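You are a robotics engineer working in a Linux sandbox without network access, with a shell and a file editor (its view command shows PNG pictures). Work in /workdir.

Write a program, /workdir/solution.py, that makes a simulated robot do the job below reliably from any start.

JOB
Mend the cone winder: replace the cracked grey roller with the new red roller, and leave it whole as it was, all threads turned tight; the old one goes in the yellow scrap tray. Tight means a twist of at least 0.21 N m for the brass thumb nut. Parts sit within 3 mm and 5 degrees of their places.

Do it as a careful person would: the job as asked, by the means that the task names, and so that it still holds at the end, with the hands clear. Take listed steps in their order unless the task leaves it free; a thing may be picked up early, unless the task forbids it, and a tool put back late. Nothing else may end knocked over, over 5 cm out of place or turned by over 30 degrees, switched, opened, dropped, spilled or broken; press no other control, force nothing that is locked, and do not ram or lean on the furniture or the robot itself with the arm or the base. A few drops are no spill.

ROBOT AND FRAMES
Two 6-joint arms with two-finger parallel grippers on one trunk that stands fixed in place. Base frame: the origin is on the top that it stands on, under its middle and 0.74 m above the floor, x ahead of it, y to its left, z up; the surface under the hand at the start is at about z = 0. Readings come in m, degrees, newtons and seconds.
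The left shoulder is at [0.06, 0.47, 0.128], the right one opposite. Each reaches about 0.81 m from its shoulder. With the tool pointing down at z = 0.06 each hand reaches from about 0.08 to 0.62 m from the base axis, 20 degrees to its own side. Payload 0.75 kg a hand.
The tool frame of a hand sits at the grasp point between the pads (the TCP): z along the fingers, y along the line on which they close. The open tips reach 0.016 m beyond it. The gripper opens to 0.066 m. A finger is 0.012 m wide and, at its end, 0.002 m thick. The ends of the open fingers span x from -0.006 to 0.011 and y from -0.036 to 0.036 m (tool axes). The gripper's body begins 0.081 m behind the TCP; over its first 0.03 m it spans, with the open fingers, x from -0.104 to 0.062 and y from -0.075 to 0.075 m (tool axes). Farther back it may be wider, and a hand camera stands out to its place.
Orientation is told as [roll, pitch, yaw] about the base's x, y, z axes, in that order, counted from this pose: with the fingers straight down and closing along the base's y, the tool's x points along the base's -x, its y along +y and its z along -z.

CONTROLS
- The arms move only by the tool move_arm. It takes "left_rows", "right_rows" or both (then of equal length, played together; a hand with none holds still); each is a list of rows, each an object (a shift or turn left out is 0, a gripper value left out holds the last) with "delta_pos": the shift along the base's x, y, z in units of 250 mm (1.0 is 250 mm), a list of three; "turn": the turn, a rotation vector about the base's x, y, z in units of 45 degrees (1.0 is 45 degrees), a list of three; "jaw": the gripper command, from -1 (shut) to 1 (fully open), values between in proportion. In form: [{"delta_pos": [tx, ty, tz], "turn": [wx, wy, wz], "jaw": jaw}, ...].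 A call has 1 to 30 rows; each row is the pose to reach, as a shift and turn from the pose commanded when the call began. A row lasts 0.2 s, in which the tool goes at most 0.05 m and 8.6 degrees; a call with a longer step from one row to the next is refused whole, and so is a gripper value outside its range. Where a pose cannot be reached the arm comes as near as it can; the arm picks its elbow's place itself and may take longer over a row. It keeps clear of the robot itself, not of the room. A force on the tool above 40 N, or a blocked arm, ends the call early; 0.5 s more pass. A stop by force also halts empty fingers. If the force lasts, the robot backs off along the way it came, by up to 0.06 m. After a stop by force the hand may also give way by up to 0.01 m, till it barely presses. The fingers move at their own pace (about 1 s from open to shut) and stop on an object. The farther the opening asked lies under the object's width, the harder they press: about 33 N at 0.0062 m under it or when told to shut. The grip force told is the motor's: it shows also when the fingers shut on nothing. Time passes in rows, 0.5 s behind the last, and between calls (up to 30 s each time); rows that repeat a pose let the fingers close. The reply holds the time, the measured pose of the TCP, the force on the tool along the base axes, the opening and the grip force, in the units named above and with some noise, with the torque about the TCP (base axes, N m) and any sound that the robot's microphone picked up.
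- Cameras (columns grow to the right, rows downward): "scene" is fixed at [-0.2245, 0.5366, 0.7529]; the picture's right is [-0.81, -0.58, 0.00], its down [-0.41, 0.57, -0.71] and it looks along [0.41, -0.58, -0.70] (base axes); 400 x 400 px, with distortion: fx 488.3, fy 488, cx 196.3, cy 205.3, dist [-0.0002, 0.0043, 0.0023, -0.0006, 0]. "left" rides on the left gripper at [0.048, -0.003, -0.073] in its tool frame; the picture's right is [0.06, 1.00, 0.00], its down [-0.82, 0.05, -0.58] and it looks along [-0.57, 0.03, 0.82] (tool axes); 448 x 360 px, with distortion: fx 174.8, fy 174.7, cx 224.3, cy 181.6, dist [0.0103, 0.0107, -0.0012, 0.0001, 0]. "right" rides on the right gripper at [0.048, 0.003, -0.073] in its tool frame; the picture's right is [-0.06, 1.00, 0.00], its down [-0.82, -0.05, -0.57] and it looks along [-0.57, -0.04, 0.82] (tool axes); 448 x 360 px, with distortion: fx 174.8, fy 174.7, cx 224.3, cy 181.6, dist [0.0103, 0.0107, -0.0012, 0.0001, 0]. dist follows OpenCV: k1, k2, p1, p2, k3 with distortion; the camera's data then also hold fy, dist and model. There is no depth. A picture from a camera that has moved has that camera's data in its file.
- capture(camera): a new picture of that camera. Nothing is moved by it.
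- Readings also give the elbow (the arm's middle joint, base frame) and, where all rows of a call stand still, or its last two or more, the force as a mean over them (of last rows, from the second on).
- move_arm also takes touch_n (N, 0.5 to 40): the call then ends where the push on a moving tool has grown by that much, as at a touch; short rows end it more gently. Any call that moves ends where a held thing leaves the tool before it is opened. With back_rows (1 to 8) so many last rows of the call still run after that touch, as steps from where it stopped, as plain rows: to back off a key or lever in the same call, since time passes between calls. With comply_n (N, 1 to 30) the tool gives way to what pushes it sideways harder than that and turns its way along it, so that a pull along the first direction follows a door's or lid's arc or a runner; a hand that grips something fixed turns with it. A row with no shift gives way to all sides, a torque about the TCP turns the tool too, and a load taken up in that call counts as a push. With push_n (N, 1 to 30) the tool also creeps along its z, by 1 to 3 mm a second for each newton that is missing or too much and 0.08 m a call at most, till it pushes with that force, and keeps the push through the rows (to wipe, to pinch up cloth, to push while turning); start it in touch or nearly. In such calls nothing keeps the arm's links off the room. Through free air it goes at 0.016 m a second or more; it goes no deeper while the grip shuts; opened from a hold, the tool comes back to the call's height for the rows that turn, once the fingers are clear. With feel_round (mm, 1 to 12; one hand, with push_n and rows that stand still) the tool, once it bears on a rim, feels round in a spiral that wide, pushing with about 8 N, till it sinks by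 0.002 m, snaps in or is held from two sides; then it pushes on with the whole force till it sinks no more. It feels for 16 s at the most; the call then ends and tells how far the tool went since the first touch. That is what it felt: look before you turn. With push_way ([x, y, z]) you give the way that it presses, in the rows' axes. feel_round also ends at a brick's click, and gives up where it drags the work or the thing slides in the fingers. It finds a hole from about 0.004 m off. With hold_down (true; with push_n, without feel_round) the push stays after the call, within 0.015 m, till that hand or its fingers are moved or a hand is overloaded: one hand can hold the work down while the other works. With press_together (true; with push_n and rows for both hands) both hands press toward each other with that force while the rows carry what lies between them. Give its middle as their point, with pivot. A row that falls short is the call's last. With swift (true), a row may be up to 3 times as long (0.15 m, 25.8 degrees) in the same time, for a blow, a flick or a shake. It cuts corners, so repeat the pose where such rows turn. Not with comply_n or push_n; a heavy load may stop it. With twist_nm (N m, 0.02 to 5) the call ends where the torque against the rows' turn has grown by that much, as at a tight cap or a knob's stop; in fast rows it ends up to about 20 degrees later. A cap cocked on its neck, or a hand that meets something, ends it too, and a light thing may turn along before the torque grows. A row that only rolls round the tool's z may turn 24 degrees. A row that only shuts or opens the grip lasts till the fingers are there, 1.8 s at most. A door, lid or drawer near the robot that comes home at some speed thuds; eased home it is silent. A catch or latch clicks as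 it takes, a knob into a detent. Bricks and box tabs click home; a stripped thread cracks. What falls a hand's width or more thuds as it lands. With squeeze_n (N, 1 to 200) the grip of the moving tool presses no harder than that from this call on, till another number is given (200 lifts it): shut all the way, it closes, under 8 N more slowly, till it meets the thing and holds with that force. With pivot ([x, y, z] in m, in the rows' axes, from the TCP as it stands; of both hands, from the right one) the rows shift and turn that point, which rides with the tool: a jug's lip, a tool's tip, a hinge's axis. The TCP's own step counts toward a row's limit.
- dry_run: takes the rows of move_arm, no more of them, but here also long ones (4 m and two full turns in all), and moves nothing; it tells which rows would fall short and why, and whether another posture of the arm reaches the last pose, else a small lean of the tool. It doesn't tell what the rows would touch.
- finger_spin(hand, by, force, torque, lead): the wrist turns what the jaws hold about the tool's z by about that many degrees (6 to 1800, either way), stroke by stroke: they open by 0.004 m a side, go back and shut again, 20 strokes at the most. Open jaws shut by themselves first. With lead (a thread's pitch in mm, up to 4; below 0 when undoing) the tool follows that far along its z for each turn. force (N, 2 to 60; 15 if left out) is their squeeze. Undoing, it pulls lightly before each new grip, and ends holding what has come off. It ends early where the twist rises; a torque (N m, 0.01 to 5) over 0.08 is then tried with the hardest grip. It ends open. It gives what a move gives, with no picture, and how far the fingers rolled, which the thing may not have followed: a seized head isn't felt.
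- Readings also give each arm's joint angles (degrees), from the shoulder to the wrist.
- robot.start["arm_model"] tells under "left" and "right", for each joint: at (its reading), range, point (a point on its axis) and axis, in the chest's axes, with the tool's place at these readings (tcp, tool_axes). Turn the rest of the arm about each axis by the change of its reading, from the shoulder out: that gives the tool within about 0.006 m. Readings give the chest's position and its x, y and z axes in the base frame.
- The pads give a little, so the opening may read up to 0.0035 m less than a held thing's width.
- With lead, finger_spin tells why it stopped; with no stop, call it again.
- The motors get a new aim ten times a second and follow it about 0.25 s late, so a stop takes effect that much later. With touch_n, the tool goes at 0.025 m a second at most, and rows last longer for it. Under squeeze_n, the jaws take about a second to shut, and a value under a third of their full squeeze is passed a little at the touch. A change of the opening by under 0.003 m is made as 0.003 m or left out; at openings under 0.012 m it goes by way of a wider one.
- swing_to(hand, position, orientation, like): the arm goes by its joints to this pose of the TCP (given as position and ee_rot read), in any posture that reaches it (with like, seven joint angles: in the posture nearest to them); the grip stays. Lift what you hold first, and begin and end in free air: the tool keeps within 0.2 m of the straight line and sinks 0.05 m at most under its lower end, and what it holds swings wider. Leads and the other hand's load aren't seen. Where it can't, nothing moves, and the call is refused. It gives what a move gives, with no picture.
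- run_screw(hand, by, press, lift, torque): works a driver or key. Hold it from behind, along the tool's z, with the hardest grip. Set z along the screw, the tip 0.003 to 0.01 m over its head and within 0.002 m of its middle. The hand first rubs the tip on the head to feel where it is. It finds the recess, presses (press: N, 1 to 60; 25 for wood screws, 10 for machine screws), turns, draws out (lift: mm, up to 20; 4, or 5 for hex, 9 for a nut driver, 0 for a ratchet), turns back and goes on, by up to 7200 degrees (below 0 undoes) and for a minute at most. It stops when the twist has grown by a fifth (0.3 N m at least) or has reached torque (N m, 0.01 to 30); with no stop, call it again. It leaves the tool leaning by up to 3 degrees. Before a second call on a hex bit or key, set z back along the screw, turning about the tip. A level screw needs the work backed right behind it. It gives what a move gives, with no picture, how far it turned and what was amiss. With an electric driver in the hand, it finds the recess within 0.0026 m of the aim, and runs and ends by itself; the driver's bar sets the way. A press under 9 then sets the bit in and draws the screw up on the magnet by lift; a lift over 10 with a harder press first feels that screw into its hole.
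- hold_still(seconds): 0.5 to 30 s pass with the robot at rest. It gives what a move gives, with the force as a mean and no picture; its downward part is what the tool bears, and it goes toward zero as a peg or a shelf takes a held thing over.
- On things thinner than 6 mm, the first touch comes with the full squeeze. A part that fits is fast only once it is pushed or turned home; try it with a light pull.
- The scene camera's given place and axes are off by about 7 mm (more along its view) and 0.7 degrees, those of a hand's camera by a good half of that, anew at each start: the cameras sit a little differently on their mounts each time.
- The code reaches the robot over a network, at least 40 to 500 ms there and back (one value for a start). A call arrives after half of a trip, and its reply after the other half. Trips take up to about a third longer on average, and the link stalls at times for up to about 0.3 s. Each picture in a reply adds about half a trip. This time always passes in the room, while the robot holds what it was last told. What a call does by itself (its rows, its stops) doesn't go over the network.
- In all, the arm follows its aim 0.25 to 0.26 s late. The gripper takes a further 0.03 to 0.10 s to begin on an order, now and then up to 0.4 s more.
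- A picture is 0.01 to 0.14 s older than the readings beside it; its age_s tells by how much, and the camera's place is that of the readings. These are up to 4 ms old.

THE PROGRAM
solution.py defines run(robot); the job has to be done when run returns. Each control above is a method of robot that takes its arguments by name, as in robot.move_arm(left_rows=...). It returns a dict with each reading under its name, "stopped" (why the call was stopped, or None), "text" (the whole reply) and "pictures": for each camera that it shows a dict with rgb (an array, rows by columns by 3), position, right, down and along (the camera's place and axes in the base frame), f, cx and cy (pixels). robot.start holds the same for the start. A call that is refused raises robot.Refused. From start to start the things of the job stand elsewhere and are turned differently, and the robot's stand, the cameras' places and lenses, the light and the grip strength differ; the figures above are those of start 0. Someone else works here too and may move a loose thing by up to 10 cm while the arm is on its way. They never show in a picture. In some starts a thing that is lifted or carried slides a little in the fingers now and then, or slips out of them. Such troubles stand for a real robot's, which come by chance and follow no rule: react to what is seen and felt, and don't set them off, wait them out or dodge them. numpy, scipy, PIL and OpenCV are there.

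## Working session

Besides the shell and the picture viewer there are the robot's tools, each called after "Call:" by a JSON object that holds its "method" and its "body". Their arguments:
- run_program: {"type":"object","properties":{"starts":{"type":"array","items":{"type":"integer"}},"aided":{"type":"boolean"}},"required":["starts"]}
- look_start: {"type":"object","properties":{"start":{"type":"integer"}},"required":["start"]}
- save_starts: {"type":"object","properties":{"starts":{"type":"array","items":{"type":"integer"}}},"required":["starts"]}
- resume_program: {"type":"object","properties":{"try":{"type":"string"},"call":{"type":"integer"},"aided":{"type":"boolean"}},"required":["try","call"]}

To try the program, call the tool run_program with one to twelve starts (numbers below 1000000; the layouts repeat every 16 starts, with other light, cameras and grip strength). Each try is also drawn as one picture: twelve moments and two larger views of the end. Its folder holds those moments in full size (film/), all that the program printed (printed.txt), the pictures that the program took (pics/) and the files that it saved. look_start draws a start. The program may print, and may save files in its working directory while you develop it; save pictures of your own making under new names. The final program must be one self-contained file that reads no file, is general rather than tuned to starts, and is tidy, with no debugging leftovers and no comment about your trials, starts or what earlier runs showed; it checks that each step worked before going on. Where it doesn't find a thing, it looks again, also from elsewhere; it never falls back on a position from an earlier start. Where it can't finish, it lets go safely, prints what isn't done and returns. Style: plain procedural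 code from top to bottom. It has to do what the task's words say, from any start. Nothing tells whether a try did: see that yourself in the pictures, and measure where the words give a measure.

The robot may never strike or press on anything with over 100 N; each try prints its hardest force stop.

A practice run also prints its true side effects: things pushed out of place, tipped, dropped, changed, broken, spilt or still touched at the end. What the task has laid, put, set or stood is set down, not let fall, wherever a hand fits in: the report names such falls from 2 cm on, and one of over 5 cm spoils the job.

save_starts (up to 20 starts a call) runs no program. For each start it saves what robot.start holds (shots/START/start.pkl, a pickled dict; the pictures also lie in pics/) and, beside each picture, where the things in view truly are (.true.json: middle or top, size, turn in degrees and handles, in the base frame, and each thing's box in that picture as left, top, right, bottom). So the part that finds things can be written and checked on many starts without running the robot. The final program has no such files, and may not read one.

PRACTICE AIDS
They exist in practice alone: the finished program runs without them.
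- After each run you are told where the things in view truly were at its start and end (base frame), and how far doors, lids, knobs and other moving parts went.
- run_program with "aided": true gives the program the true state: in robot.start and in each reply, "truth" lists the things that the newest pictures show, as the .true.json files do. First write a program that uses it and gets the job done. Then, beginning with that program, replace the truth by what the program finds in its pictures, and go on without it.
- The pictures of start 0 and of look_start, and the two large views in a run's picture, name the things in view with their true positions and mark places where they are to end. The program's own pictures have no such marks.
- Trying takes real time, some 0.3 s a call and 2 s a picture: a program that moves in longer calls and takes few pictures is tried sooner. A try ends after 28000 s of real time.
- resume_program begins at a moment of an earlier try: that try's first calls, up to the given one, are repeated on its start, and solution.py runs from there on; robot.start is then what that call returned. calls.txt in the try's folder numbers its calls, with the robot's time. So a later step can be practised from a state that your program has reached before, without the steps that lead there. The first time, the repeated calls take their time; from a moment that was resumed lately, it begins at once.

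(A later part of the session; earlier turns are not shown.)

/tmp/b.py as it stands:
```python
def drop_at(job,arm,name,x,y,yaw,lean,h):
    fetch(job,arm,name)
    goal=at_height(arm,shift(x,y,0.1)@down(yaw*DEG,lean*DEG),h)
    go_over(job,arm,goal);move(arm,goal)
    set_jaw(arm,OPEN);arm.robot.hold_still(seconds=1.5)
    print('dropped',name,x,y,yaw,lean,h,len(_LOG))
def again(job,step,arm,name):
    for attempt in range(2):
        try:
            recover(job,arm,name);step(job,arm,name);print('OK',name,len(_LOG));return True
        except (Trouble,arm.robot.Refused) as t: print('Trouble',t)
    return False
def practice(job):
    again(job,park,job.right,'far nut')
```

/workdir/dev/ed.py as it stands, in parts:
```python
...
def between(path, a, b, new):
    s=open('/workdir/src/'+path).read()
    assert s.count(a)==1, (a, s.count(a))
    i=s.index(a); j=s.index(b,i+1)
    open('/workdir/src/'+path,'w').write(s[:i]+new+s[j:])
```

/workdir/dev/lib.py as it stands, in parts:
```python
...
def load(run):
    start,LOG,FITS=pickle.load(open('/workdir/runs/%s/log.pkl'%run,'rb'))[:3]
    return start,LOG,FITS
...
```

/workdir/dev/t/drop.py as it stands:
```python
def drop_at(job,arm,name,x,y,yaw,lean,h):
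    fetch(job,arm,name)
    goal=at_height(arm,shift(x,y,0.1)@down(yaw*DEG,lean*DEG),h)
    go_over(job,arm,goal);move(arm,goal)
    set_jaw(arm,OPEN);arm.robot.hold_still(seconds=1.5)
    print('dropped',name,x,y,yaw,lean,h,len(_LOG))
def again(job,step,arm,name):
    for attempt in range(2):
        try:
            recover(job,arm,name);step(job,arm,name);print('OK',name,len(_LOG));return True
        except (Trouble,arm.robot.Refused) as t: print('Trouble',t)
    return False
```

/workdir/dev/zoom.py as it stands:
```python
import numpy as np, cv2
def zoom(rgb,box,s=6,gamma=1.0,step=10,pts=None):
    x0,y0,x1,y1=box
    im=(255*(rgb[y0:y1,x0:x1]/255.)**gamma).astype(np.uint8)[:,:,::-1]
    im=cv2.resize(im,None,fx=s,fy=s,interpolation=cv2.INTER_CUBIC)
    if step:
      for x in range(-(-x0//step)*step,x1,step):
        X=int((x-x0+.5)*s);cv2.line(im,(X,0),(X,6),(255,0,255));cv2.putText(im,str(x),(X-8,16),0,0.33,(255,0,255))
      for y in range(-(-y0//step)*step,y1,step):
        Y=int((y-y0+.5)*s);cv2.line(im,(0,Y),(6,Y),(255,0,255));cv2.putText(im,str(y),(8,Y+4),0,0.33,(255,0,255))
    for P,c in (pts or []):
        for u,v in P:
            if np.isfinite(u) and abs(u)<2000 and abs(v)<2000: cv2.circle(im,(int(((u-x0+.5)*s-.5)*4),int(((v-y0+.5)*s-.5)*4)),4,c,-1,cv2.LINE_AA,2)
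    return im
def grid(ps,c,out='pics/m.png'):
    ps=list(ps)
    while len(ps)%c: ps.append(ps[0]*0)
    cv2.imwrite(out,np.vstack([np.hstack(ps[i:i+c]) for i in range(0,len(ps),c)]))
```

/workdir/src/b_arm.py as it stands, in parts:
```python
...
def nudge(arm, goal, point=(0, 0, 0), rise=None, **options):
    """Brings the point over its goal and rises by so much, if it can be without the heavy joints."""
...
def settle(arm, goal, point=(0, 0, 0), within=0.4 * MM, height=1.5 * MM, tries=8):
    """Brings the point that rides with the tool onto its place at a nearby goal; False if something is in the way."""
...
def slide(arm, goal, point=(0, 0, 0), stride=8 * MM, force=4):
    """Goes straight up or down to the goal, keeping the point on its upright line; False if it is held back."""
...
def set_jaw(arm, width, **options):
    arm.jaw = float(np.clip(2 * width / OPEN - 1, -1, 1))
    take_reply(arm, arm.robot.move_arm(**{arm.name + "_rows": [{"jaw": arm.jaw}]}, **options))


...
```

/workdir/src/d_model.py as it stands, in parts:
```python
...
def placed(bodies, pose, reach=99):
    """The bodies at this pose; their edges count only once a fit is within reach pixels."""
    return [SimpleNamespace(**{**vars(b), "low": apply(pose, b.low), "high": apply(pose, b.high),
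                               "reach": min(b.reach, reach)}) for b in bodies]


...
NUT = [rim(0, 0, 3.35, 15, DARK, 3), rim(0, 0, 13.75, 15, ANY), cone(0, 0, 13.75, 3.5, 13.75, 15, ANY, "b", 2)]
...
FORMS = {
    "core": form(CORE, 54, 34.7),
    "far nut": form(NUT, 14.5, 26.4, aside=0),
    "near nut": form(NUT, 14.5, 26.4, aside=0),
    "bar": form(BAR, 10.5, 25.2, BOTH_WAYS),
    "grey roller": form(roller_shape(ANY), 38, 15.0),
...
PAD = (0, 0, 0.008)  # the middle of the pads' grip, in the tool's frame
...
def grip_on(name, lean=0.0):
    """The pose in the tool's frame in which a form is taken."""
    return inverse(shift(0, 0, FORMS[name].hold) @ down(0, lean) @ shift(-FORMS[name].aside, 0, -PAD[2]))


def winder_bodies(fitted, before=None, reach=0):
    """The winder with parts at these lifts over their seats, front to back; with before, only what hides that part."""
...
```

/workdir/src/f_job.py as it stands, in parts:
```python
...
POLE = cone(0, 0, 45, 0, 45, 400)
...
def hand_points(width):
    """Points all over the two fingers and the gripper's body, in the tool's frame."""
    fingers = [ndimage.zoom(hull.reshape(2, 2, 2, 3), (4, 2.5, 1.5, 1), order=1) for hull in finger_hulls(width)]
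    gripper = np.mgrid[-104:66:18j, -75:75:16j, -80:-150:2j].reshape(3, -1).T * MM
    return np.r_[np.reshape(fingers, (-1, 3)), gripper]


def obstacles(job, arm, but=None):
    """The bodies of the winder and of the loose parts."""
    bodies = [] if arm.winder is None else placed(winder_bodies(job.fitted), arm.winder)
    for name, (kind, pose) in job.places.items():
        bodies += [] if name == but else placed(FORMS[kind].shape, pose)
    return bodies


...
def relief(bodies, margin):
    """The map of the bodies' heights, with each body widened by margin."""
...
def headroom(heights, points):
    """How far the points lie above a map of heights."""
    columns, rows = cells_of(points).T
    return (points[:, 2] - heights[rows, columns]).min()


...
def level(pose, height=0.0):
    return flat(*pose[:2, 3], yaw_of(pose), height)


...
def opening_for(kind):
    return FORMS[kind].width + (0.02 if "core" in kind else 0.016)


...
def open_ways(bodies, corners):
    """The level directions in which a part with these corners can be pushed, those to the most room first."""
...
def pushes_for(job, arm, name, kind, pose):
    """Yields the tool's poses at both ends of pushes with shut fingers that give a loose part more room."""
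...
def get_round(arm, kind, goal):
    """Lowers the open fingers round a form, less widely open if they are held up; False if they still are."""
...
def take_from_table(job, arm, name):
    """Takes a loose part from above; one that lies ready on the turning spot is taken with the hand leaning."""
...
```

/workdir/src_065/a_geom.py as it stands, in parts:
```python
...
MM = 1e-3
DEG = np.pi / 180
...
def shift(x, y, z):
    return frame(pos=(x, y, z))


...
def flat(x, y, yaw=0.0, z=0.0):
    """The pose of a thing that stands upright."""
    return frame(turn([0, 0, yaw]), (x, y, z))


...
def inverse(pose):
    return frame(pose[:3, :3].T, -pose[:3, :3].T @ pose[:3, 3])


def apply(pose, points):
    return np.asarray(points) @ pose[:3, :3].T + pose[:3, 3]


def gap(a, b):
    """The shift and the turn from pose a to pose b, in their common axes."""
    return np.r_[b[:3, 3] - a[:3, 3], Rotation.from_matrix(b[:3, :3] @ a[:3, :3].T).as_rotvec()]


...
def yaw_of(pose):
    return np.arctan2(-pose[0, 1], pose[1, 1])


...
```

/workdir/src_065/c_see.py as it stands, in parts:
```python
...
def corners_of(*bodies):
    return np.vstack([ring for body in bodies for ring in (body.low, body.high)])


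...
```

```bash
cd /workdir; cat dev/pic.py; grep -n capture runs/075_start68/calls.txt | sed -n 1,200p | awk -F: '$1>236 && $1<305' | cut -c1-100; sed -n 250,290p runs/075_start68/calls.txt | cut -c1-220
```

```text
# pic.py RUN call... : raw pictures (turned 180) side by side
exec(open('/workdir/dev/lib.py').read())
st,LOG,F=load(sys.argv[1]);ps=[]
for c in map(int,sys.argv[2:]):
    while LOG[c-1][0]!='capture': c+=1
    im=np.ascontiguousarray(list(LOG[c-1][2]['pictures'].values())[0]['rgb'][::-1,::-1,::-1]);cv2.putText(im,str(c),(3,14),0,0.5,(255,0,255));ps.append(im)
grid(ps,min(3,len(ps)))
238:238 458.3 s capture
240:240 459.4 s capture
242:242 465.6 s capture
245:245 471.6 s capture
247:247 474.4 s capture
251:251 479.6 s capture
254:254 483.8 s capture
289:289 563.0 s capture
291:291 564.7 s capture
293:293 570.9 s capture
296:296 576.2 s capture
298:298 579.0 s capture
300:300 582.0 s capture
302:302 585.4 s capture
304:304 590.0 s capture
250 479.5 s move_arm
251 479.6 s capture
252 482.1 s dry_run
253 483.7 s move_arm
254 483.8 s capture
255 486.3 s dry_run
256 488.3 s move_arm
257 490.1 s move_arm
258 491.9 s move_arm
259 493.6 s move_arm
260 497.4 s move_arm
261 498.4 s move_arm
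262 501.4 s move_arm
263 503.1 s move_arm
264 504.5 s move_arm
265 506.7 s move_arm
266 507.4 s dry_run
267 509.6 s move_arm
268 516.0 s move_arm
269 517.6 s move_arm
270 519.3 s move_arm
271 521.2 s move_arm
272 523.0 s move_arm
273 524.8 s move_arm
274 526.6 s move_arm
275 528.4 s move_arm
276 530.7 s move_arm
277 532.9 s move_arm
278 534.7 s move_arm
279 536.9 s move_arm
280 538.9 s move_arm
281 540.6 s move_arm
282 543.0 s move_arm
283 545.4 s move_arm
284 547.2 s move_arm
285 549.4 s move_arm
286 551.8 s move_arm
287 557.4 s move_arm
288 563.0 s move_arm
289 563.0 s capture
290 564.7 s move_arm
```

```bash
cd /workdir; python3 dev/pic.py 075_start68 245 247 251 254 289 298; python3 - <<'E'
import sys
sys.argv=['x']
exec(open('/workdir/dev/lib.py').read())
import pickle
d=pickle.load(open('runs/075_start68/log.pkl','rb'))
for s in d[5]:
    if 252<=s[0]<=286: print(s[0],(s[11][:3,3]*1e3).round(1),'w %.1f sup %.1f'%(s[9]*1e3,s[10]))
E
```

```text
253 [238.5 -68.3  63.8] w 42.2 sup 0.8
256 [237.5 -68.7  55.5] w 42.2 sup 0.6
257 [236.3 -69.3  47.7] w 42.2 sup 0.0
258 [236.9 -68.3  42.1] w 42.2 sup 1.3
259 [237.  -68.3  41.3] w 41.8 sup 15.6
260 [238.9 -68.1  43.9] w 42.2 sup -1.1
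262 [238.8 -67.5  41.5] w 32.0 sup 1.9
263 [237.8 -68.9  37.1] w 32.0 sup 3.8
264 [237.4 -69.4  36. ] w 31.6 sup 9.1
265 [238.1 -65.3  70. ] w 32.0 sup -0.3
267 [237.7 -64.7 117.4] w 0.0 sup -1.4
268 [263.8 -70.9 114.5] w 0.0 sup 0.0
269 [263.2 -70.7  81.1] w 0.0 sup 2.9
270 [264.2 -70.9  73.3] w 0.0 sup 0.7
271 [263.8 -72.3  64.7] w 0.0 sup 0.8
272 [264.4 -71.5  58.4] w 0.0 sup 0.0
273 [264.  -72.1  51.1] w 0.0 sup 0.0
274 [264.6 -72.8  46.2] w 0.0 sup 1.2
275 [264.3 -72.3  39.1] w 0.0 sup 0.0
276 [259.3 -70.7  39.3] w 0.0 sup 0.0
277 [252.2 -71.6  40.3] w 0.0 sup 0.0
278 [246.1 -72.7  40. ] w 0.0 sup 0.0
279 [239.6 -72.2  38.7] w 0.0 sup 0.0
280 [234.  -71.9  38.2] w 0.0 sup 0.0
281 [226.9 -70.6  39.9] w 0.0 sup -0.6
282 [219.7 -73.6  36.4] w 0.0 sup 0.0
283 [214.  -70.2  39.6] w 0.0 sup 0.0
284 [207.7 -72.1  39.5] w 0.0 sup 0.0
285 [207.  -72.7  68.8] w 0.0 sup 0.0
286 [206.8 -72.  124.7] w 0.0 sup -0.6
```

View /workdir/pics/m.png

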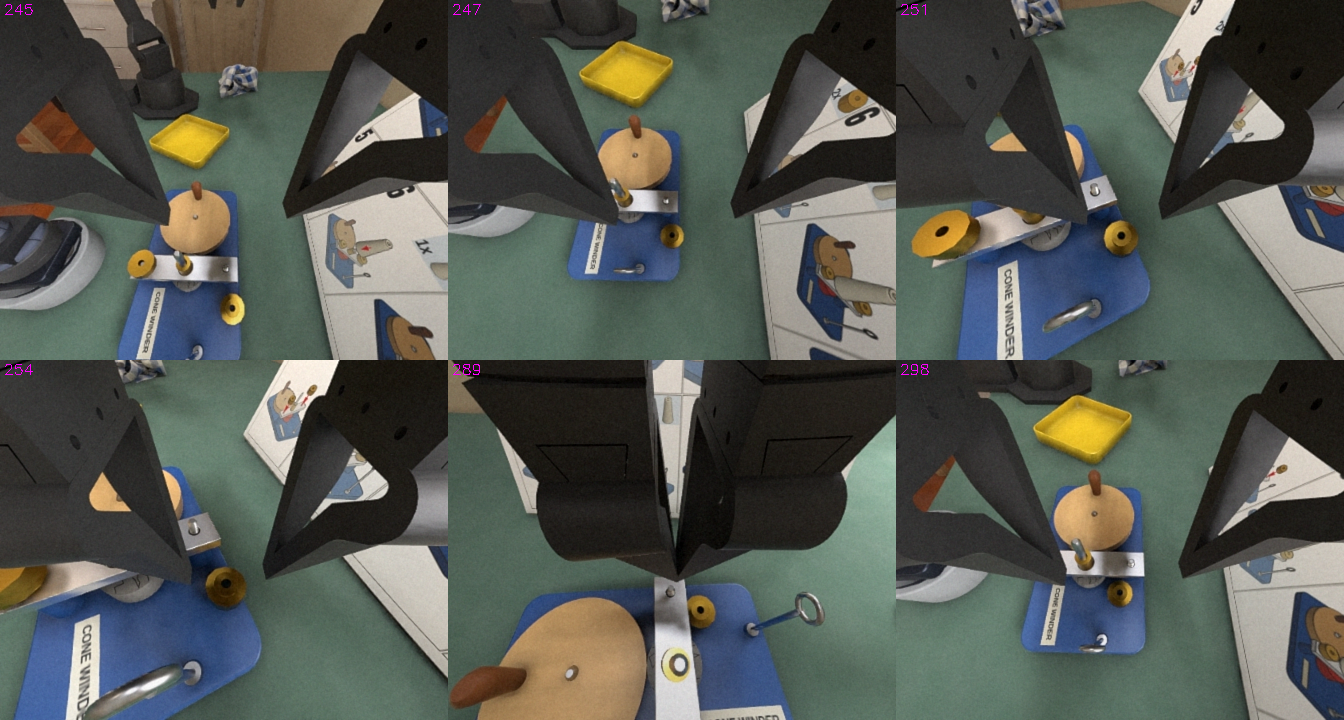

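```bash
cd /workdir; cp -r src src_075; cat dev/ed.py; cat dev/t/res.sh; cat dev/resume.py; cat dev/t/faults2.py; cat mk.sh; cat dev/push1.py
```

```text
def sub(path, old, new, count=1):
    s=open('/workdir/src/'+path).read()
    assert s.count(old)==count, (path, old, s.count(old))
    open('/workdir/src/'+path,'w').write(s.replace(old,new))
def between(path, a, b, new):
    s=open('/workdir/src/'+path).read()
    assert s.count(a)==1, (a, s.count(a))
    i=s.index(a); j=s.index(b,i+1)
    open('/workdir/src/'+path,'w').write(s[:i]+new+s[j:])
#!/bin/bash
# res.sh RUN IDX step side name
cat /workdir/dev/t/drop.py > /tmp/b.py
cat >> /tmp/b.py <<X
def practice(job):
    again(job,$3,job.$4,'$5')
X
python3 /workdir/dev/resume.py $1 $2 /tmp/b.py
# resume.py RUN            -> lists states
# resume.py RUN IDX body.py -> builds solution.py that thaws that state and runs body(job)
import sys,pickle,base64,subprocess,zlib
run=sys.argv[1]
L=pickle.load(open('/workdir/runs/%s/log.pkl'%run,'rb'))
if len(sys.argv)==2:
    for i,(c,n,d) in enumerate(L[3]): print(i,c,n,d['right']['held'],d['left']['held'],list(d['fitted']))
    print('end',len(L[1]));sys.exit()
c,n,d=(len(L[1]),'end',L[4]) if sys.argv[2]=='end' else L[3][int(sys.argv[2])]
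st={k:v for k,v in L[0].items()}
st['pictures']={k:{a:b for a,b in p.items() if a!='rgb'} for k,p in st['pictures'].items()}
blob=base64.b64encode(zlib.compress(pickle.dumps((d,st,c)))).decode()
body=open(sys.argv[3]).read()
open('/tmp/res.py','w').write('\n\n'+body+'''
def run(robot):
    import base64,zlib
    d,st,c=_pickle.loads(zlib.decompress(base64.b64decode(%r)))
    _J['start']=st;_STATES.append((c,'resume',_copy.deepcopy(d)));_LOG.extend([('skip',{},None)]*c)
    practice(_thaw(d,robot))
'''%blob)
subprocess.check_call(['./mk.sh','/tmp/res.py']);print('resume at call',c,n)


# test aid: lets go of a carried part at a random moment, while moving
_send0=send;_rows0=rows_for;_F={'rng':None,'n':{},'open':None}
_P={'core':0.07,'far nut':0.08,'near nut':0.08,'bar':0.07,'grey roller':0.08,'red roller':0.12}
def rows_for(arm,aims):
    r=_rows0(arm,aims)
    if _F['open'] is not None:
        for row in r[arm.name+'_rows'][_F['open']:]: row['jaw']=float(min(1,2*(arm.width+0.008)/OPEN-1))
    return r
def send(arm,path,plays,**k):
    if _F['rng'] is None: _F['rng']=np.random.default_rng(int(abs(arm.robot.start['pictures']['scene']['position'][0])*1e7)+len(_LOG))
    rng=_F['rng'];name=arm.held
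    if name in _P and not arm.tied and holds(arm) and _F['n'].get(name,0)<1 and arm.pose[1,3]>-0.42:
        length=np.linalg.norm(gap(arm.pose,true_pose(arm,path[-1]))[:3])
        if rng.random()<_P[name]*(0.12+length/0.04):
            _F['n'][name]=1;m=int(rng.integers(0,max(1,len(path)-2)))
            _F['open']=m
            try: _send0(arm,path[:m+5],plays[:m+5],**k)
            finally: _F['open']=None
            _say('!! DROP %s at %s'%(name,((arm.pose@arm.grip)[:3,3]*1e3).round()))
            set_jaw(arm,arm.width+0.006);set_jaw(arm,0)
            return False
    return _send0(arm,path,plays,**k)
#!/bin/bash
cat src/[a-z]_*.py "$@" dev/hooks.py > solution.py && python3 -m py_compile solution.py
# push1.py RUN name kind x y z yaw : plans pushes offline with the end state
exec(open('/workdir/dev/lib.py').read())
import time
L=pickle.load(open('runs/%s/log.pkl'%sys.argv[1],'rb'));d=L[4];name,kind=sys.argv[2:4];x,y,z,yaw=map(float,sys.argv[4:8])
job=SimpleNamespace(**d);arm=SimpleNamespace(**d['right']);pose=flat(x*MM,y*MM,yaw*DEG,z*MM);t=time.time()
print([round(np.arctan2(w[1],w[0])/DEG) for w in open_ways(obstacles(job,arm,name)+[KEEP_OUT,POLE],corners_of(*placed(FORMS[kind].shape,pose)))],time.time()-t)
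for a,b in islice(pushes_for(job,arm,name,kind,pose),0,30,3):
    w=gap(a,b);print('%.1fs'%(time.time()-t),(apply(a,TIPS)*1e3).round(),round(np.arctan2(w[1],w[0])/DEG),'yaw',round(yaw_of(a)/DEG),a[:2,2].round(2))
print(time.time()-t)
```

```bash
cd /workdir; python3 - <<'E'
exec(open('dev/ed.py').read())
between('f_job.py','def get_round(','def take_from_table(','''def get_round(arm, kind, goal):
    """Lowers the open fingers round a form, less widely open if they are held up; False if they still are."""
    if slide(arm, goal, PAD):
        return settle(arm, goal, PAD, height=1 * MM)
    if arm.pose[2, 3] < goal[2, 3] + 0.015:
        nudge(arm, goal, PAD, 4 * MM)
        set_jaw(arm, FORMS[kind].width + 0.006)
        slide(arm, goal, PAD)
    return arm.pose[2, 3] < goal[2, 3] + 3 * MM


''')
E
cat dev/lib.py
cat > dev/cramp.py <<'E'
# cramp.py RUN : map of where a nut on/around the winder can be taken directly, for several states
exec(open('/workdir/dev/lib.py').read())
import time
L=pickle.load(open('runs/%s/log.pkl'%sys.argv[1],'rb'));d=L[4]
job=SimpleNamespace(**d);arm=SimpleNamespace(**d['right']);job.places={}
globals()['reaches']=lambda arm,*p: True
W=level(arm.winder)
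for fitted in (['near nut','bar','grey roller'],['grey roller'],[]):
    job.fitted={n:0.0 for n in fitted}
    grounds=[relief(obstacles(job,arm)+arm.keep_out,m) for m in (4*MM,0)]
    low=[b for b in placed(winder_bodies({n:0 for n in fitted if 'roller' in n}),W) if b.low[:,2].min()<0.027 and b.high[:,2].max()>0.016]
    solid=relief(low,0)
    pts=hand_points(opening_for('far nut'));print(fitted)
    tot=bad=0
    for x in np.arange(96,-150,-6):
        row=''
        for y in np.arange(96,-97,-6):
            on=max(abs(x+28)-109,abs(y)-64)
            if 0<on<14: row+=' ~';continue
            z=14 if on<=0 else 2
            pose=W@shift(x*MM,y*MM,z*MM)
            c=corners_of(*placed(NUT[1:2],pose))
            if headroom(solid,c*[1,1,0]+[0,0,0.016])<0: row+=' #';continue
            ok=False
            for g,lean in product(grounds,np.r_[0,15,-15,30,-28,40]*DEG):
                for yaw in 60*DEG+np.arange(-90,115,12)*DEG:
                    goal=flat(*pose[:2,3],yaw,z*MM)@inverse(grip_on('far nut',lean))
                    if headroom(g,apply(goal,pts))>-4*MM: ok=True;break
                if ok: break
            row+=(' .' if g is grounds[0] else ' o') if ok else ' X';tot+=1;bad+=not ok
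        print(row)
    print(bad,tot)
E
python3 dev/cramp.py 075_start68
```

```text
import glob,pickle,sys
src=''.join(open(f).read() for f in sorted(glob.glob('/workdir/src/[a-z]_*.py')))
exec(src)
sys.path.insert(0,'/workdir/dev')
from zoom import zoom,grid
np.set_printoptions(precision=2,suppress=True,linewidth=200)
def fmt(e): return '%s %s'%(np.round(e[:3]*1e3,1),np.round(e[3:]/DEG,2))
def load(run):
    start,LOG,FITS=pickle.load(open('/workdir/runs/%s/log.pkl'%run,'rb'))[:3]
    return start,LOG,FITS
def view_of(LOG,F):
    pic=list(LOG[F['call']-1][2]['pictures'].values())[0]
    return SimpleNamespace(picture=pic,image=pic['rgb'].astype(np.float32),camera=F['camera'],tool=F['tool'],width=F['width'])
def ring(x,y,r,z,n=24):
    a=np.arange(n)*2*np.pi/n
    return np.c_[x+r*np.cos(a),y+r*np.sin(a),z+0*a]*MM
def ray(view,cam,uv):
    p=view.picture
    K=np.array([[p['f'],0,p['cx']],[0,p['fy'],p['cy']],[0,0,1]])
    n=cv2.undistortPoints(np.array(uv,float).reshape(-1,1,2),K,np.array(p['dist']))[:,0]
    return np.c_[n,np.ones(len(n))]@cam[:3,:3].T
def around(view,cam,pt,h):
    c=project(view,cam,np.array(pt)*MM).round().astype(int)
    x0=int(np.clip(c[0]-h,0,448-2*h));y0=int(np.clip(c[1]-h,0,360-2*h))
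    return (x0,y0,x0+2*h,y0+2*h)

def replay(run,name='right'):
    """all views of one arm, with call numbers (cal at mean)"""
    st,LOG,F=load(run)
    rob=SimpleNamespace(start=st);arm=make_arm(rob,name);out={}
    for i,(n,k,r) in enumerate(LOG):
        if not isinstance(r,dict): continue
        if n=='capture':
            if k['camera']==name:
                rob.capture=lambda camera,r=r:r;out[i+1]=capture(arm)
        elif name+'_position' in r: take_reply(arm,r)
    return arm,out,LOG,F
['near nut', 'bar', 'grey roller']
 . . . . . . . . . . . . . . . . . . . . . . . . . . . . . . . . .
 . . . . ~ ~ ~ ~ ~ ~ ~ ~ ~ ~ ~ ~ ~ ~ ~ ~ ~ ~ ~ ~ ~ ~ ~ ~ ~ . . . .
 . . . . ~ ~ ~ ~ ~ ~ ~ ~ ~ ~ ~ ~ ~ ~ ~ ~ ~ ~ ~ ~ ~ ~ ~ ~ ~ . . . .
 . . . . ~ ~ . . . . # # # # # # . . . . . . . . . . . ~ ~ . . . .
 . . . . ~ ~ . . . # # # . . # # . . . . . . . . . . . ~ ~ . . . .
 . . . . ~ ~ . . . . # # . . # # . . . . . . . . . . . ~ ~ . . . .
 . . . . ~ ~ . . . . # # # # # # . . . . . . . . . . . ~ ~ . . . .
 . . . . ~ ~ . . . . . # # # # . . . . . . . . . . . . ~ ~ . . . .
 . . . . ~ ~ . . . . . . . . . . . . . . . . . . . . . ~ ~ . . . .
 . . . . ~ ~ . . . . . . . . . . . . . . . . . . . . . ~ ~ . . . .
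 . . . . ~ ~ . o o . . . . . . . . . o o o o o . . . . ~ ~ . . . .
 . . . . ~ ~ o o X o o o . . # # # # # X o o o . . . . ~ ~ . . . .
 . . . . ~ ~ o o o X o o # # # # # # # # # o o o . . . ~ ~ . . . .
 . . . . ~ ~ # # # # # X # # # # # # # # # X # # # # # ~ ~ . . . .
 . . . . ~ ~ # # # # # # # # # # # # # # # # # # # # # ~ ~ . . . .
 . . . . ~ ~ # # # # # # # # # # # # # # # # # # # # # ~ ~ . . . .
 . . . . ~ ~ # # . # # # # # # # # # # # # # # # . # # ~ ~ . . . .
 . . . . ~ ~ # # # # # # # # # # # # # # # # # # # # # ~ ~ . . . .
 . . . . ~ ~ # # # # # # # # # # # # # # # # # # # # # ~ ~ . . . .
 . . . . ~ ~ # # # # # X # # # # # # # # # X # # # # # ~ ~ . . . .
 . . . . ~ ~ o X X X X X # # # # # # # # # X X X X X o ~ ~ . . . .
 . . . . ~ ~ X X X X X X X X # # # # # X X X X X X X X ~ ~ . . . .
 . . . . ~ ~ X X X X X X X X X X X X X X X X X X X X o ~ ~ . . . .
 . . . . ~ ~ o o X X X X X X X X X X X X X X X X X o X ~ ~ . . . .
 . . . . ~ ~ . o o X X X X X X X X X X X X X X X X o o ~ ~ . . . .
 . . . . ~ ~ . o o X X X X X X X X X X X X X X X X o . ~ ~ . . . .
 . . . . ~ ~ . . X X X X X X X X X X X X X X X X X . . ~ ~ . . . .
 . . . . ~ ~ . o X X X X X X X X X X X X X X X X X o . ~ ~ . . . .
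 . . . . ~ ~ . o X X X X X X X X X X X X X X X X X o . ~ ~ . . . .
 . . . . ~ ~ . o X X X X X X X X X X X X X X X X X o . ~ ~ . . . .
 . . . . ~ ~ . X X X X X X X X X X X X X X X X X X o . ~ ~ . . . .
 . . . . ~ ~ . X X X X X X X X X X X X X X X X X X o . ~ ~ . . . .
 . . . . ~ ~ . o X X X X X X X X X X X X X X X X o . . ~ ~ . . . .
 . . . . ~ ~ . o X X X X X X X X X X X X X X X X o . . ~ ~ . . . .
 . . . . ~ ~ . . o X X X X X X X X X X X X X X X . . . ~ ~ . . . .
 . . . . ~ ~ . . o o X X X X X X X X X X X X X o . . . ~ ~ . . . .
 . . . . ~ ~ . . . . o X X X X X X X X X X X o . . . . ~ ~ . . . .
 . . . . ~ ~ . . . . o o X X X X X X X X X o o . . . . ~ ~ . . . .
 . . . . ~ ~ . . . . . . o o o o o o o o o . . . . . . ~ ~ . . . .
 . . . . ~ ~ ~ ~ ~ ~ ~ ~ ~ ~ ~ ~ ~ ~ ~ ~ ~ ~ ~ ~ ~ ~ ~ ~ ~ . . . .
 . . . . ~ ~ ~ ~ ~ ~ ~ ~ ~ ~ ~ ~ ~ ~ ~ ~ ~ ~ ~ ~ ~ ~ ~ ~ ~ . . . .
287 915
['grey roller']
 . . . . . . . . . . . . . . . . . . . . . . . . . . . . . . . . .
 . . . . ~ ~ ~ ~ ~ ~ ~ ~ ~ ~ ~ ~ ~ ~ ~ ~ ~ ~ ~ ~ ~ ~ ~ ~ ~ . . . .
 . . . . ~ ~ ~ ~ ~ ~ ~ ~ ~ ~ ~ ~ ~ ~ ~ ~ ~ ~ ~ ~ ~ ~ ~ ~ ~ . . . .
 . . . . ~ ~ . . . . # # # # # # . . . . . . . . . . . ~ ~ . . . .
 . . . . ~ ~ . . . # # # . . # # . . . . . . . . . . . ~ ~ . . . .
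 . . . . ~ ~ . . . . # # . . # # . . . . . . . . . . . ~ ~ . . . .
 . . . . ~ ~ . . . . # # # # # # . . . . . . . . . . . ~ ~ . . . .
 . . . . ~ ~ . . . . . # # # # . . . . . . . . . . . . ~ ~ . . . .
 . . . . ~ ~ . . . . . . . . . . . . . . . . . . . . . ~ ~ . . . .
 . . . . ~ ~ . . . . . . . . . . . . . . . . . . . . . ~ ~ . . . .
 . . . . ~ ~ . o . . . . . . . . . . . . . . . . . . . ~ ~ . . . .
 . . . . ~ ~ . o o . o o . . # # # # # o o o o . . . . ~ ~ . . . .
 . . . . ~ ~ o o o o o o # # # # # # # # # o . . . . . ~ ~ . . . .
 . . . . ~ ~ # # # # # X # # # # # # # # # X # # # # # ~ ~ . . . .
 . . . . ~ ~ # # # # # # # # # # # # # # # # # # # # # ~ ~ . . . .
 . . . . ~ ~ # # # # # # # # # # # # # # # # # # # # # ~ ~ . . . .
 . . . . ~ ~ # # . # # # # # # # # # # # # # # # . # # ~ ~ . . . .
 . . . . ~ ~ # # # # # # # # # # # # # # # # # # # # # ~ ~ . . . .
 . . . . ~ ~ # # # # # # # # # # # # # # # # # # # # # ~ ~ . . . .
 . . . . ~ ~ # # # # # X # # # # # # # # # X # # # # # ~ ~ . . . .
 . . . . ~ ~ o o o X X X # # # # # # # # # X X X o o o ~ ~ . . . .
 . . . . ~ ~ o o X o X X X X # # # # # X X X X X X o . ~ ~ . . . .
 . . . . ~ ~ . o X X X X X X X X X X X X X X X X X o o ~ ~ . . . .
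 . . . . ~ ~ . . o X X X X X X X X X X X X X X X o . . ~ ~ . . . .
 . . . . ~ ~ . . o X X X X X X X X X X X X X X X o . . ~ ~ . . . .
 . . . . ~ ~ . o o X X X X X X X X X X X X X X X o . . ~ ~ . . . .
 . . . . ~ ~ . . X X X X X X X X X X X X X X X X X . . ~ ~ . . . .
 . . . . ~ ~ . o X X X X X X X X X X X X X X X X X o . ~ ~ . . . .
 . . . . ~ ~ . o X X X X X X X X X X X X X X X X X o . ~ ~ . . . .
 . . . . ~ ~ . o X X X X X X X X X X X X X X X X X o . ~ ~ . . . .
 . . . . ~ ~ . X X X X X X X X X X X X X X X X X X o . ~ ~ . . . .
 . . . . ~ ~ . X X X X X X X X X X X X X X X X X X o . ~ ~ . . . .
 . . . . ~ ~ . o X X X X X X X X X X X X X X X X o . . ~ ~ . . . .
 . . . . ~ ~ . o X X X X X X X X X X X X X X X X o . . ~ ~ . . . .
 . . . . ~ ~ . . o X X X X X X X X X X X X X X X . . . ~ ~ . . . .
 . . . . ~ ~ . . o o X X X X X X X X X X X X X o . . . ~ ~ . . . .
 . . . . ~ ~ . . . . o X X X X X X X X X X X o . . . . ~ ~ . . . .
 . . . . ~ ~ . . . . o o X X X X X X X X X o o . . . . ~ ~ . . . .
 . . . . ~ ~ . . . . . . o o o o o o o o o . . . . . . ~ ~ . . . .
 . . . . ~ ~ ~ ~ ~ ~ ~ ~ ~ ~ ~ ~ ~ ~ ~ ~ ~ ~ ~ ~ ~ ~ ~ ~ ~ . . . .
 . . . . ~ ~ ~ ~ ~ ~ ~ ~ ~ ~ ~ ~ ~ ~ ~ ~ ~ ~ ~ ~ ~ ~ ~ ~ ~ . . . .
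267 915
[]
 . . . . . . . . . . . . . . . . . . . . . . . . . . . . . . . . .
 . . . . ~ ~ ~ ~ ~ ~ ~ ~ ~ ~ ~ ~ ~ ~ ~ ~ ~ ~ ~ ~ ~ ~ ~ ~ ~ . . . .
 . . . . ~ ~ ~ ~ ~ ~ ~ ~ ~ ~ ~ ~ ~ ~ ~ ~ ~ ~ ~ ~ ~ ~ ~ ~ ~ . . . .
 . . . . ~ ~ . . . . # # # # # # . . . . . . . . . . . ~ ~ . . . .
 . . . . ~ ~ . . . # # # . . # # . . . . . . . . . . . ~ ~ . . . .
 . . . . ~ ~ . . . . # # . . # # . . . . . . . . . . . ~ ~ . . . .
 . . . . ~ ~ . . . . # # # # # # . . . . . . . . . . . ~ ~ . . . .
 . . . . ~ ~ . . . . . # # # # . . . . . . . . . . . . ~ ~ . . . .
 . . . . ~ ~ . . . . . . . . . . . . . . . . . . . . . ~ ~ . . . .
 . . . . ~ ~ . . . . . . . . . . . . . . . . . . . . . ~ ~ . . . .
 . . . . ~ ~ . o . . . . . . . . . . . . . . . . . . . ~ ~ . . . .
 . . . . ~ ~ . o o . . . . . . . . . o o o o o . . . . ~ ~ . . . .
 . . . . ~ ~ o o o o o . . . . . . . o o o o . . . . . ~ ~ . . . .
 . . . . ~ ~ # # # # # o o . . . . . o o o . # # # # # ~ ~ . . . .
 . . . . ~ ~ # # # # # # o . # # # # # . . # # # # # # ~ ~ . . . .
 . . . . ~ ~ # # # # # # . . # . . . # . . # # # # # # ~ ~ . . . .
 . . . . ~ ~ # # . # # # o # # . . . # # # # # # . # # ~ ~ . . . .
 . . . . ~ ~ # # # # # # # o # . . . # o o # # # # # # ~ ~ . . . .
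 . . . . ~ ~ # # # # # # X X # # # # # X X # # # # # # ~ ~ . . . .
 . . . . ~ ~ # # # # # X X X o o o o o X X o # # # # # ~ ~ . . . .
 . . . . ~ ~ o o o o X X X X X X X X X X X X o . o o o ~ ~ . . . .
 . . . . ~ ~ o o X o o X X X X X X X X X X X o X X o . ~ ~ . . . .
 . . . . ~ ~ . o X X X X X X X X X X X X X X X X X o o ~ ~ . . . .
 . . . . ~ ~ . . o X X X X X X X X X X X X X X X o . . ~ ~ . . . .
 . . . . ~ ~ . . o X X X X X X X X X X X X X X X o . . ~ ~ . . . .
 . . . . ~ ~ . o o X X X X X X X X X X X X X X X o . . ~ ~ . . . .
 . . . . ~ ~ . . X X X X X X X X X X X X X X X X X . . ~ ~ . . . .
 . . . . ~ ~ . o X X X X X X X X X X X X X X X X X o . ~ ~ . . . .
 . . . . ~ ~ . o X X X X X X X X X X X X X X X X X o . ~ ~ . . . .
 . . . . ~ ~ . o X X X X X X X X X X X X X X X X X o . ~ ~ . . . .
 . . . . ~ ~ . X X X X X X X X X X X X X X X X X X o . ~ ~ . . . .
 . . . . ~ ~ . X X X X X X X X X X X X X X X X X X o . ~ ~ . . . .
 . . . . ~ ~ . o X X X X X X X X X X X X X X X X o . . ~ ~ . . . .
 . . . . ~ ~ . o X X X X X X X X X X X X X X X X o . . ~ ~ . . . .
 . . . . ~ ~ . . o X X X X X X X X X X X X X X X . . . ~ ~ . . . .
 . . . . ~ ~ . . o o X X X X X X X X X X X X X o . . . ~ ~ . . . .
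 . . . . ~ ~ . . . . o X X X X X X X X X X X o . . . . ~ ~ . . . .
 . . . . ~ ~ . . . . o o X X X X X X X X X o o . . . . ~ ~ . . . .
 . . . . ~ ~ . . . . . . o o o o o o o o o . . . . . . ~ ~ . . . .
 . . . . ~ ~ ~ ~ ~ ~ ~ ~ ~ ~ ~ ~ ~ ~ ~ ~ ~ ~ ~ ~ ~ ~ ~ ~ ~ . . . .
 . . . . ~ ~ ~ ~ ~ ~ ~ ~ ~ ~ ~ ~ ~ ~ ~ ~ ~ ~ ~ ~ ~ ~ ~ ~ ~ . . . .
281 986
```

```bash
cd /workdir; dev/t/res.sh 070_start68 11 park right "far nut"
```

```text
resume at call 235 recover
```

Call:
{"method": "resume_program", "body": {"try": "070_start68", "call": 235}}

```text
start 68: the program ran to its end; ended at 623 s after 83 calls; force stops 0; side effects: none; picture: runs/076_start68/film.png
truly, at the start (base frame, m): blue winder base middle [0.18, 0.004, 0.052], turned -93.0 degrees; crank wheel middle [0.182, 0.049, 0.043], turned -93.0 degrees; new red roller middle [0.122, -0.272, 0.03], turned -127.0 degrees; bridge bar middle [0.178, -0.024, 0.044], turned -93.0 degrees; cream winding core middle [0.178, -0.024, 0.099], turned -93.0 degrees; brass thumb nut middle [0.131, -0.021, 0.055], turned -93.0 degrees; brass thumb nut middle [0.225, -0.026, 0.055], turned -93.0 degrees; cracked grey roller middle [0.178, -0.024, 0.042], turned -93.0 degrees; scrap top [0.156, 0.265, 0.004], turned -122.0 degrees; cone winder leaflet middle [0.438, -0.068, 0.133], turned -99.0 degrees; yellow scrap tray middle [0.156, 0.265, 0.013], turned -122.0 degrees; spares board middle [0.122, -0.272, 0.003], turned -127.0 degrees
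truly, at the end (base frame, m): blue winder base middle [0.179, 0.003, 0.052], turned -94.0 degrees; crank wheel middle [0.182, 0.048, 0.043], turned -94.0 degrees; new red roller middle [0.122, -0.272, 0.03], turned -127.0 degrees; bridge bar middle [0.177, -0.025, 0.044], turned -94.0 degrees; cream winding core middle [0.399, -0.553, 0.043], turned -89.0 degrees; brass thumb nut middle [0.13, -0.021, 0.055], turned -94.0 degrees; brass thumb nut middle [0.199, -0.07, 0.022], turned -132.0 degrees; cracked grey roller middle [0.177, -0.025, 0.042], turned -94.0 degrees; scrap top [0.156, 0.265, 0.004], turned -122.0 degrees; yellow scrap tray middle [0.156, 0.265, 0.013], turned -122.0 degrees; blue towel middle [0.29, 0.566, 0.026], its own corners [[0.234, 0.48, 0.009], [0.267, 0.535, 0.001], [0.325, 0.65, 0.001], [0.23, 0.53, 0.014]], 16% lying open; spares board middle [0.122, -0.272, 0.003], turned -127.0 degrees
 282   XX take_from_table: the hand did not get down to the far nut
Trouble the hand did not get down to the far nut
 318    XX locate: the far nut is not to be seen within reach
Trouble the far nut is not to be seen within reach
cpu 19.4 calls 318 pics 21
```

```bash
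cd /workdir; cat runs/076_start68/trace.txt | cut -c1-170; python3 - <<'E'
import sys
sys.argv=['x']
exec(open('/workdir/dev/lib.py').read())
import pickle
d=pickle.load(open('runs/076_start68/log.pkl','rb'))
for s in d[5]:
    if 252<=s[0]<=286: print(s[0],(s[11][:3,3]*1e3).round(1),'w %.1f sup %.1f'%(s[9]*1e3,s[10]))
E
```

```text
 235 recover ['far nut']
 238  look f0 0.95/232 W [184.8 -31.2 0.4 | 0.0 0.1 -95.0]
 240  look f1 0.95/263 W [184.8 -31.4 0.7 | 0.0 0.0 -95.0]
 240  seat far nut f7 0.26/20 False
 240 park ['far nut']
 240  take_from_table ['far nut']
 240   locate ['far nut']
 240    close_in ['far nut']
 242     loose  none, best ['f32 0.58/18 [224 -60  43]', 'f31 0.59/17 [224 -60  43]']
 245    loose upturned nut [236 -71  14] -1 f221 0.97/56; far nut [236 -71  12] -1 f203 0.98/50 
 245    close_in ['far nut']
 247     loose upturned nut [237 -71  13] 0 f310 0.94/51; upturned nut [237 -71  13] 0 f311 0.94/51 
 248     reach yaw 66 tilt 0
 251     loose upturned nut [237 -70  12] 0 f449 0.80/63; upturned nut [237 -71  12] 0 f450 0.77/61 
 251     no reach
 253     loose upturned nut [237 -71  15] 0 f644 0.70/67; upturned nut [237 -71  14] 0 f638 0.70/66 
 254     reach yaw 66 tilt 0
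 258   slide False [-0.1 0.3 -3.6 | 0.0 0.0 -0.9] w 41.8 F [ 2 -2 14] b 9.1 Tz 0.24
 261   slide False [-1.6 -1.3 -5.0 | -0.3 0.4 0.1] w 31.6 F [ 0 -5 10] b 6.5 Tz 0.02
 262   push_clear ['far nut', 'upturned nut']
 272    slide True [0.7 0.6 1.1 | 0.2 -0.3 -0.2] w 0.0 F [2 2 5] b 0.0 Tz 0.03
 282   pushed True from [237. -71.  15.] to [182. -72.  15.] tool yaw 167 axis [-0.27 -0.01]
 282   XX take_from_table: the hand did not get down to the far nut
 282 recover ['far nut']
 286  look f752 0.98/163 W [184.8 -31.5 0.5 | -0.1 0.1 -95.0]
 288  look f753 1.00/278 W [184.7 -31.4 0.6 | 0.0 0.0 -95.0]
 288  seat far nut f759 0.14/11 False
 288 park ['far nut']
 288  take_from_table ['far nut']
 288   locate ['far nut']
 288    close_in ['far nut']
 290     loose far nut [207 -77   4] 1 f761 0.92/49; far nut [206 -78   9] 0 f767 0.82/45 
 290     no reach
 293    loose far nut [207 -77   3] 0 f900 1.00/42; far nut [206 -78  11] -1 f906 0.90/38 
 293    close_in ['far nut']
 295     loose far nut [206 -77  12] 0 f996 0.98/46; far nut [206 -77  12] 0 f995 0.98/45 
 296     reach yaw 78 tilt 0
 299     loose upturned nut [206 -78  15] 0 f1103 1.00/30; upturned nut [206 -78  15] 0 f1104 1.00/30 
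 300     reach yaw 78 tilt 0
 302     loose  none, best ['f1208 0.49/19 [213 -60  33]', 'f1212 0.52/17 [199 -62  33]']
 305    loose far nut [206 -78  10] 0 f1364 0.98/62; far nut [206 -78   5] 0 f1358 1.00/61 
 307    loose nut on its rim [145  74  12] 146 f1512 0.50/9 
 307    close_in ['far nut']
 309     loose  none, best ['f1603 0.45/19 [145  75  33]', 'f1549 0.33/23 [147  75  33]']
 311    loose nut on its rim [177  96  33] 85 f1697 0.56/9; nut on its rim [197 102  31] 174 f1694 0.50/8 
 311    close_in ['far nut']
 313     loose  none, best ['f1780 0.49/20 [158 101  14]', 'f1746 0.29/26 [198  90  15]']
 313    close_in ['far nut']
 315     loose  none, best ['f1851 0.51/42 [192 106  -8]', 'f1858 0.46/37 [191 104  -6]']
 318    loose  none, best ['f1965 0.38/3 [ 193 -286    2]', 'f1946 0.00/0 [ 330 -500    2]']
 318    push_clear ['far nut', 'far nut']
 318    pushed False from [207. -77.   4.] to [182. -72.  15.] tool yaw 90 axis [-0.01 -0.16]
 318    XX locate: the far nut is not to be seen within reach
252 [238.1 -69.3  64.6] w 42.2 sup 1.1
255 [237.1 -69.3  56.6] w 42.2 sup 0.0
256 [236.7 -70.1  46.6] w 42.2 sup 0.2
257 [237.5 -68.9  41.7] w 42.2 sup 0.1
258 [237.8 -69.3  39.6] w 41.8 sup 9.1
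259 [238.6 -68.8  42. ] w 41.8 sup -0.2
261 [239.3 -67.6  40.9] w 31.6 sup 6.5
262 [239.3 -66.   74.5] w 32.0 sup -0.1
264 [239.2 -66.1 117. ] w 0.0 sup -0.8
265 [264.9 -64.5 116.2] w 0.0 sup 0.0
266 [266.1 -63.8  84.1] w 0.0 sup 0.5
267 [264.9 -64.8  76.2] w 0.0 sup 0.0
268 [263.6 -64.8  67.6] w 0.0 sup 1.6
269 [263.8 -64.4  60.7] w 0.0 sup 0.6
270 [264.5 -64.1  52.8] w 0.0 sup 0.0
271 [264.3 -64.8  47. ] w 0.0 sup 0.0
272 [264.  -65.1  40.4] w 0.0 sup 0.0
273 [260.1 -64.6  40.6] w 0.0 sup 0.6
274 [252.3 -65.4  41.8] w 0.0 sup -1.2
275 [247.4 -63.9  41.9] w 0.0 sup 1.0
276 [239.4 -63.7  43.1] w 0.0 sup 0.5
277 [233.  -64.1  44.1] w 0.0 sup -0.7
278 [231.8 -64.1  43.6] w 0.0 sup 7.6
279 [218.9 -62.4  44.6] w 0.0 sup 0.5
280 [217.3 -62.4  44.3] w 0.0 sup 7.0
281 [209.5 -65.4  44.2] w 0.0 sup 8.6
282 [205.1 -64.8  74.6] w 0.0 sup -0.9
283 [205.2 -64.6 116.1] w 0.0 sup -0.1
284 [216.6 -50.3 117.6] w 0.0 sup 0.0
285 [230.5 -34.5 117.9] w 0.0 sup 0.0
```

```bash
cd /workdir; python3 dev/pic.py 076_start68 295 299 302; cat > dev/push2.py <<'E'
exec(open('/workdir/dev/lib.py').read())
import time
L=pickle.load(open('runs/%s/log.pkl'%sys.argv[1],'rb'));d=L[4];name,kind=sys.argv[2:4];x,y,z,yaw=map(float,sys.argv[4:8])
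job=SimpleNamespace(**d);arm=SimpleNamespace(**d['right']);pose=flat(x*MM,y*MM,yaw*DEG,z*MM);t=time.time()
ways=open_ways(obstacles(job,arm,name)+arm.keep_out+[POLE],corners_of(*placed(FORMS[kind].shape,pose)))
print([round(np.arctan2(w[1],w[0])/DEG) for w in ways],time.time()-t)
seen={}
for a,b in pushes_for(job,arm,name,kind,pose):
    w=gap(a,b);k=round(np.arctan2(w[1],w[0])/DEG);seen.setdefault(k,[]).append((round(yaw_of(a)/DEG),round(np.arccos(min(1,-a[2,2]))/DEG)))
for k,v in seen.items(): print(k,len(v),v[:6])
print(time.time()-t)
E
python3 dev/push2.py 076_start68 "far nut" "upturned nut" 237 -71 14 0;python3 dev/push2.py 076_start68 "far nut" "upturned nut" 219 -60 14 0
```

```text
[-60, -40, -80, 0, -20, 20, -100, 180, 40] 0.11270761489868164
180 1 [(168, 21)]
1.9715113639831543
[-40, -60, -20, -160, -80, -140] 0.11564135551452637
1.3784315586090088
```

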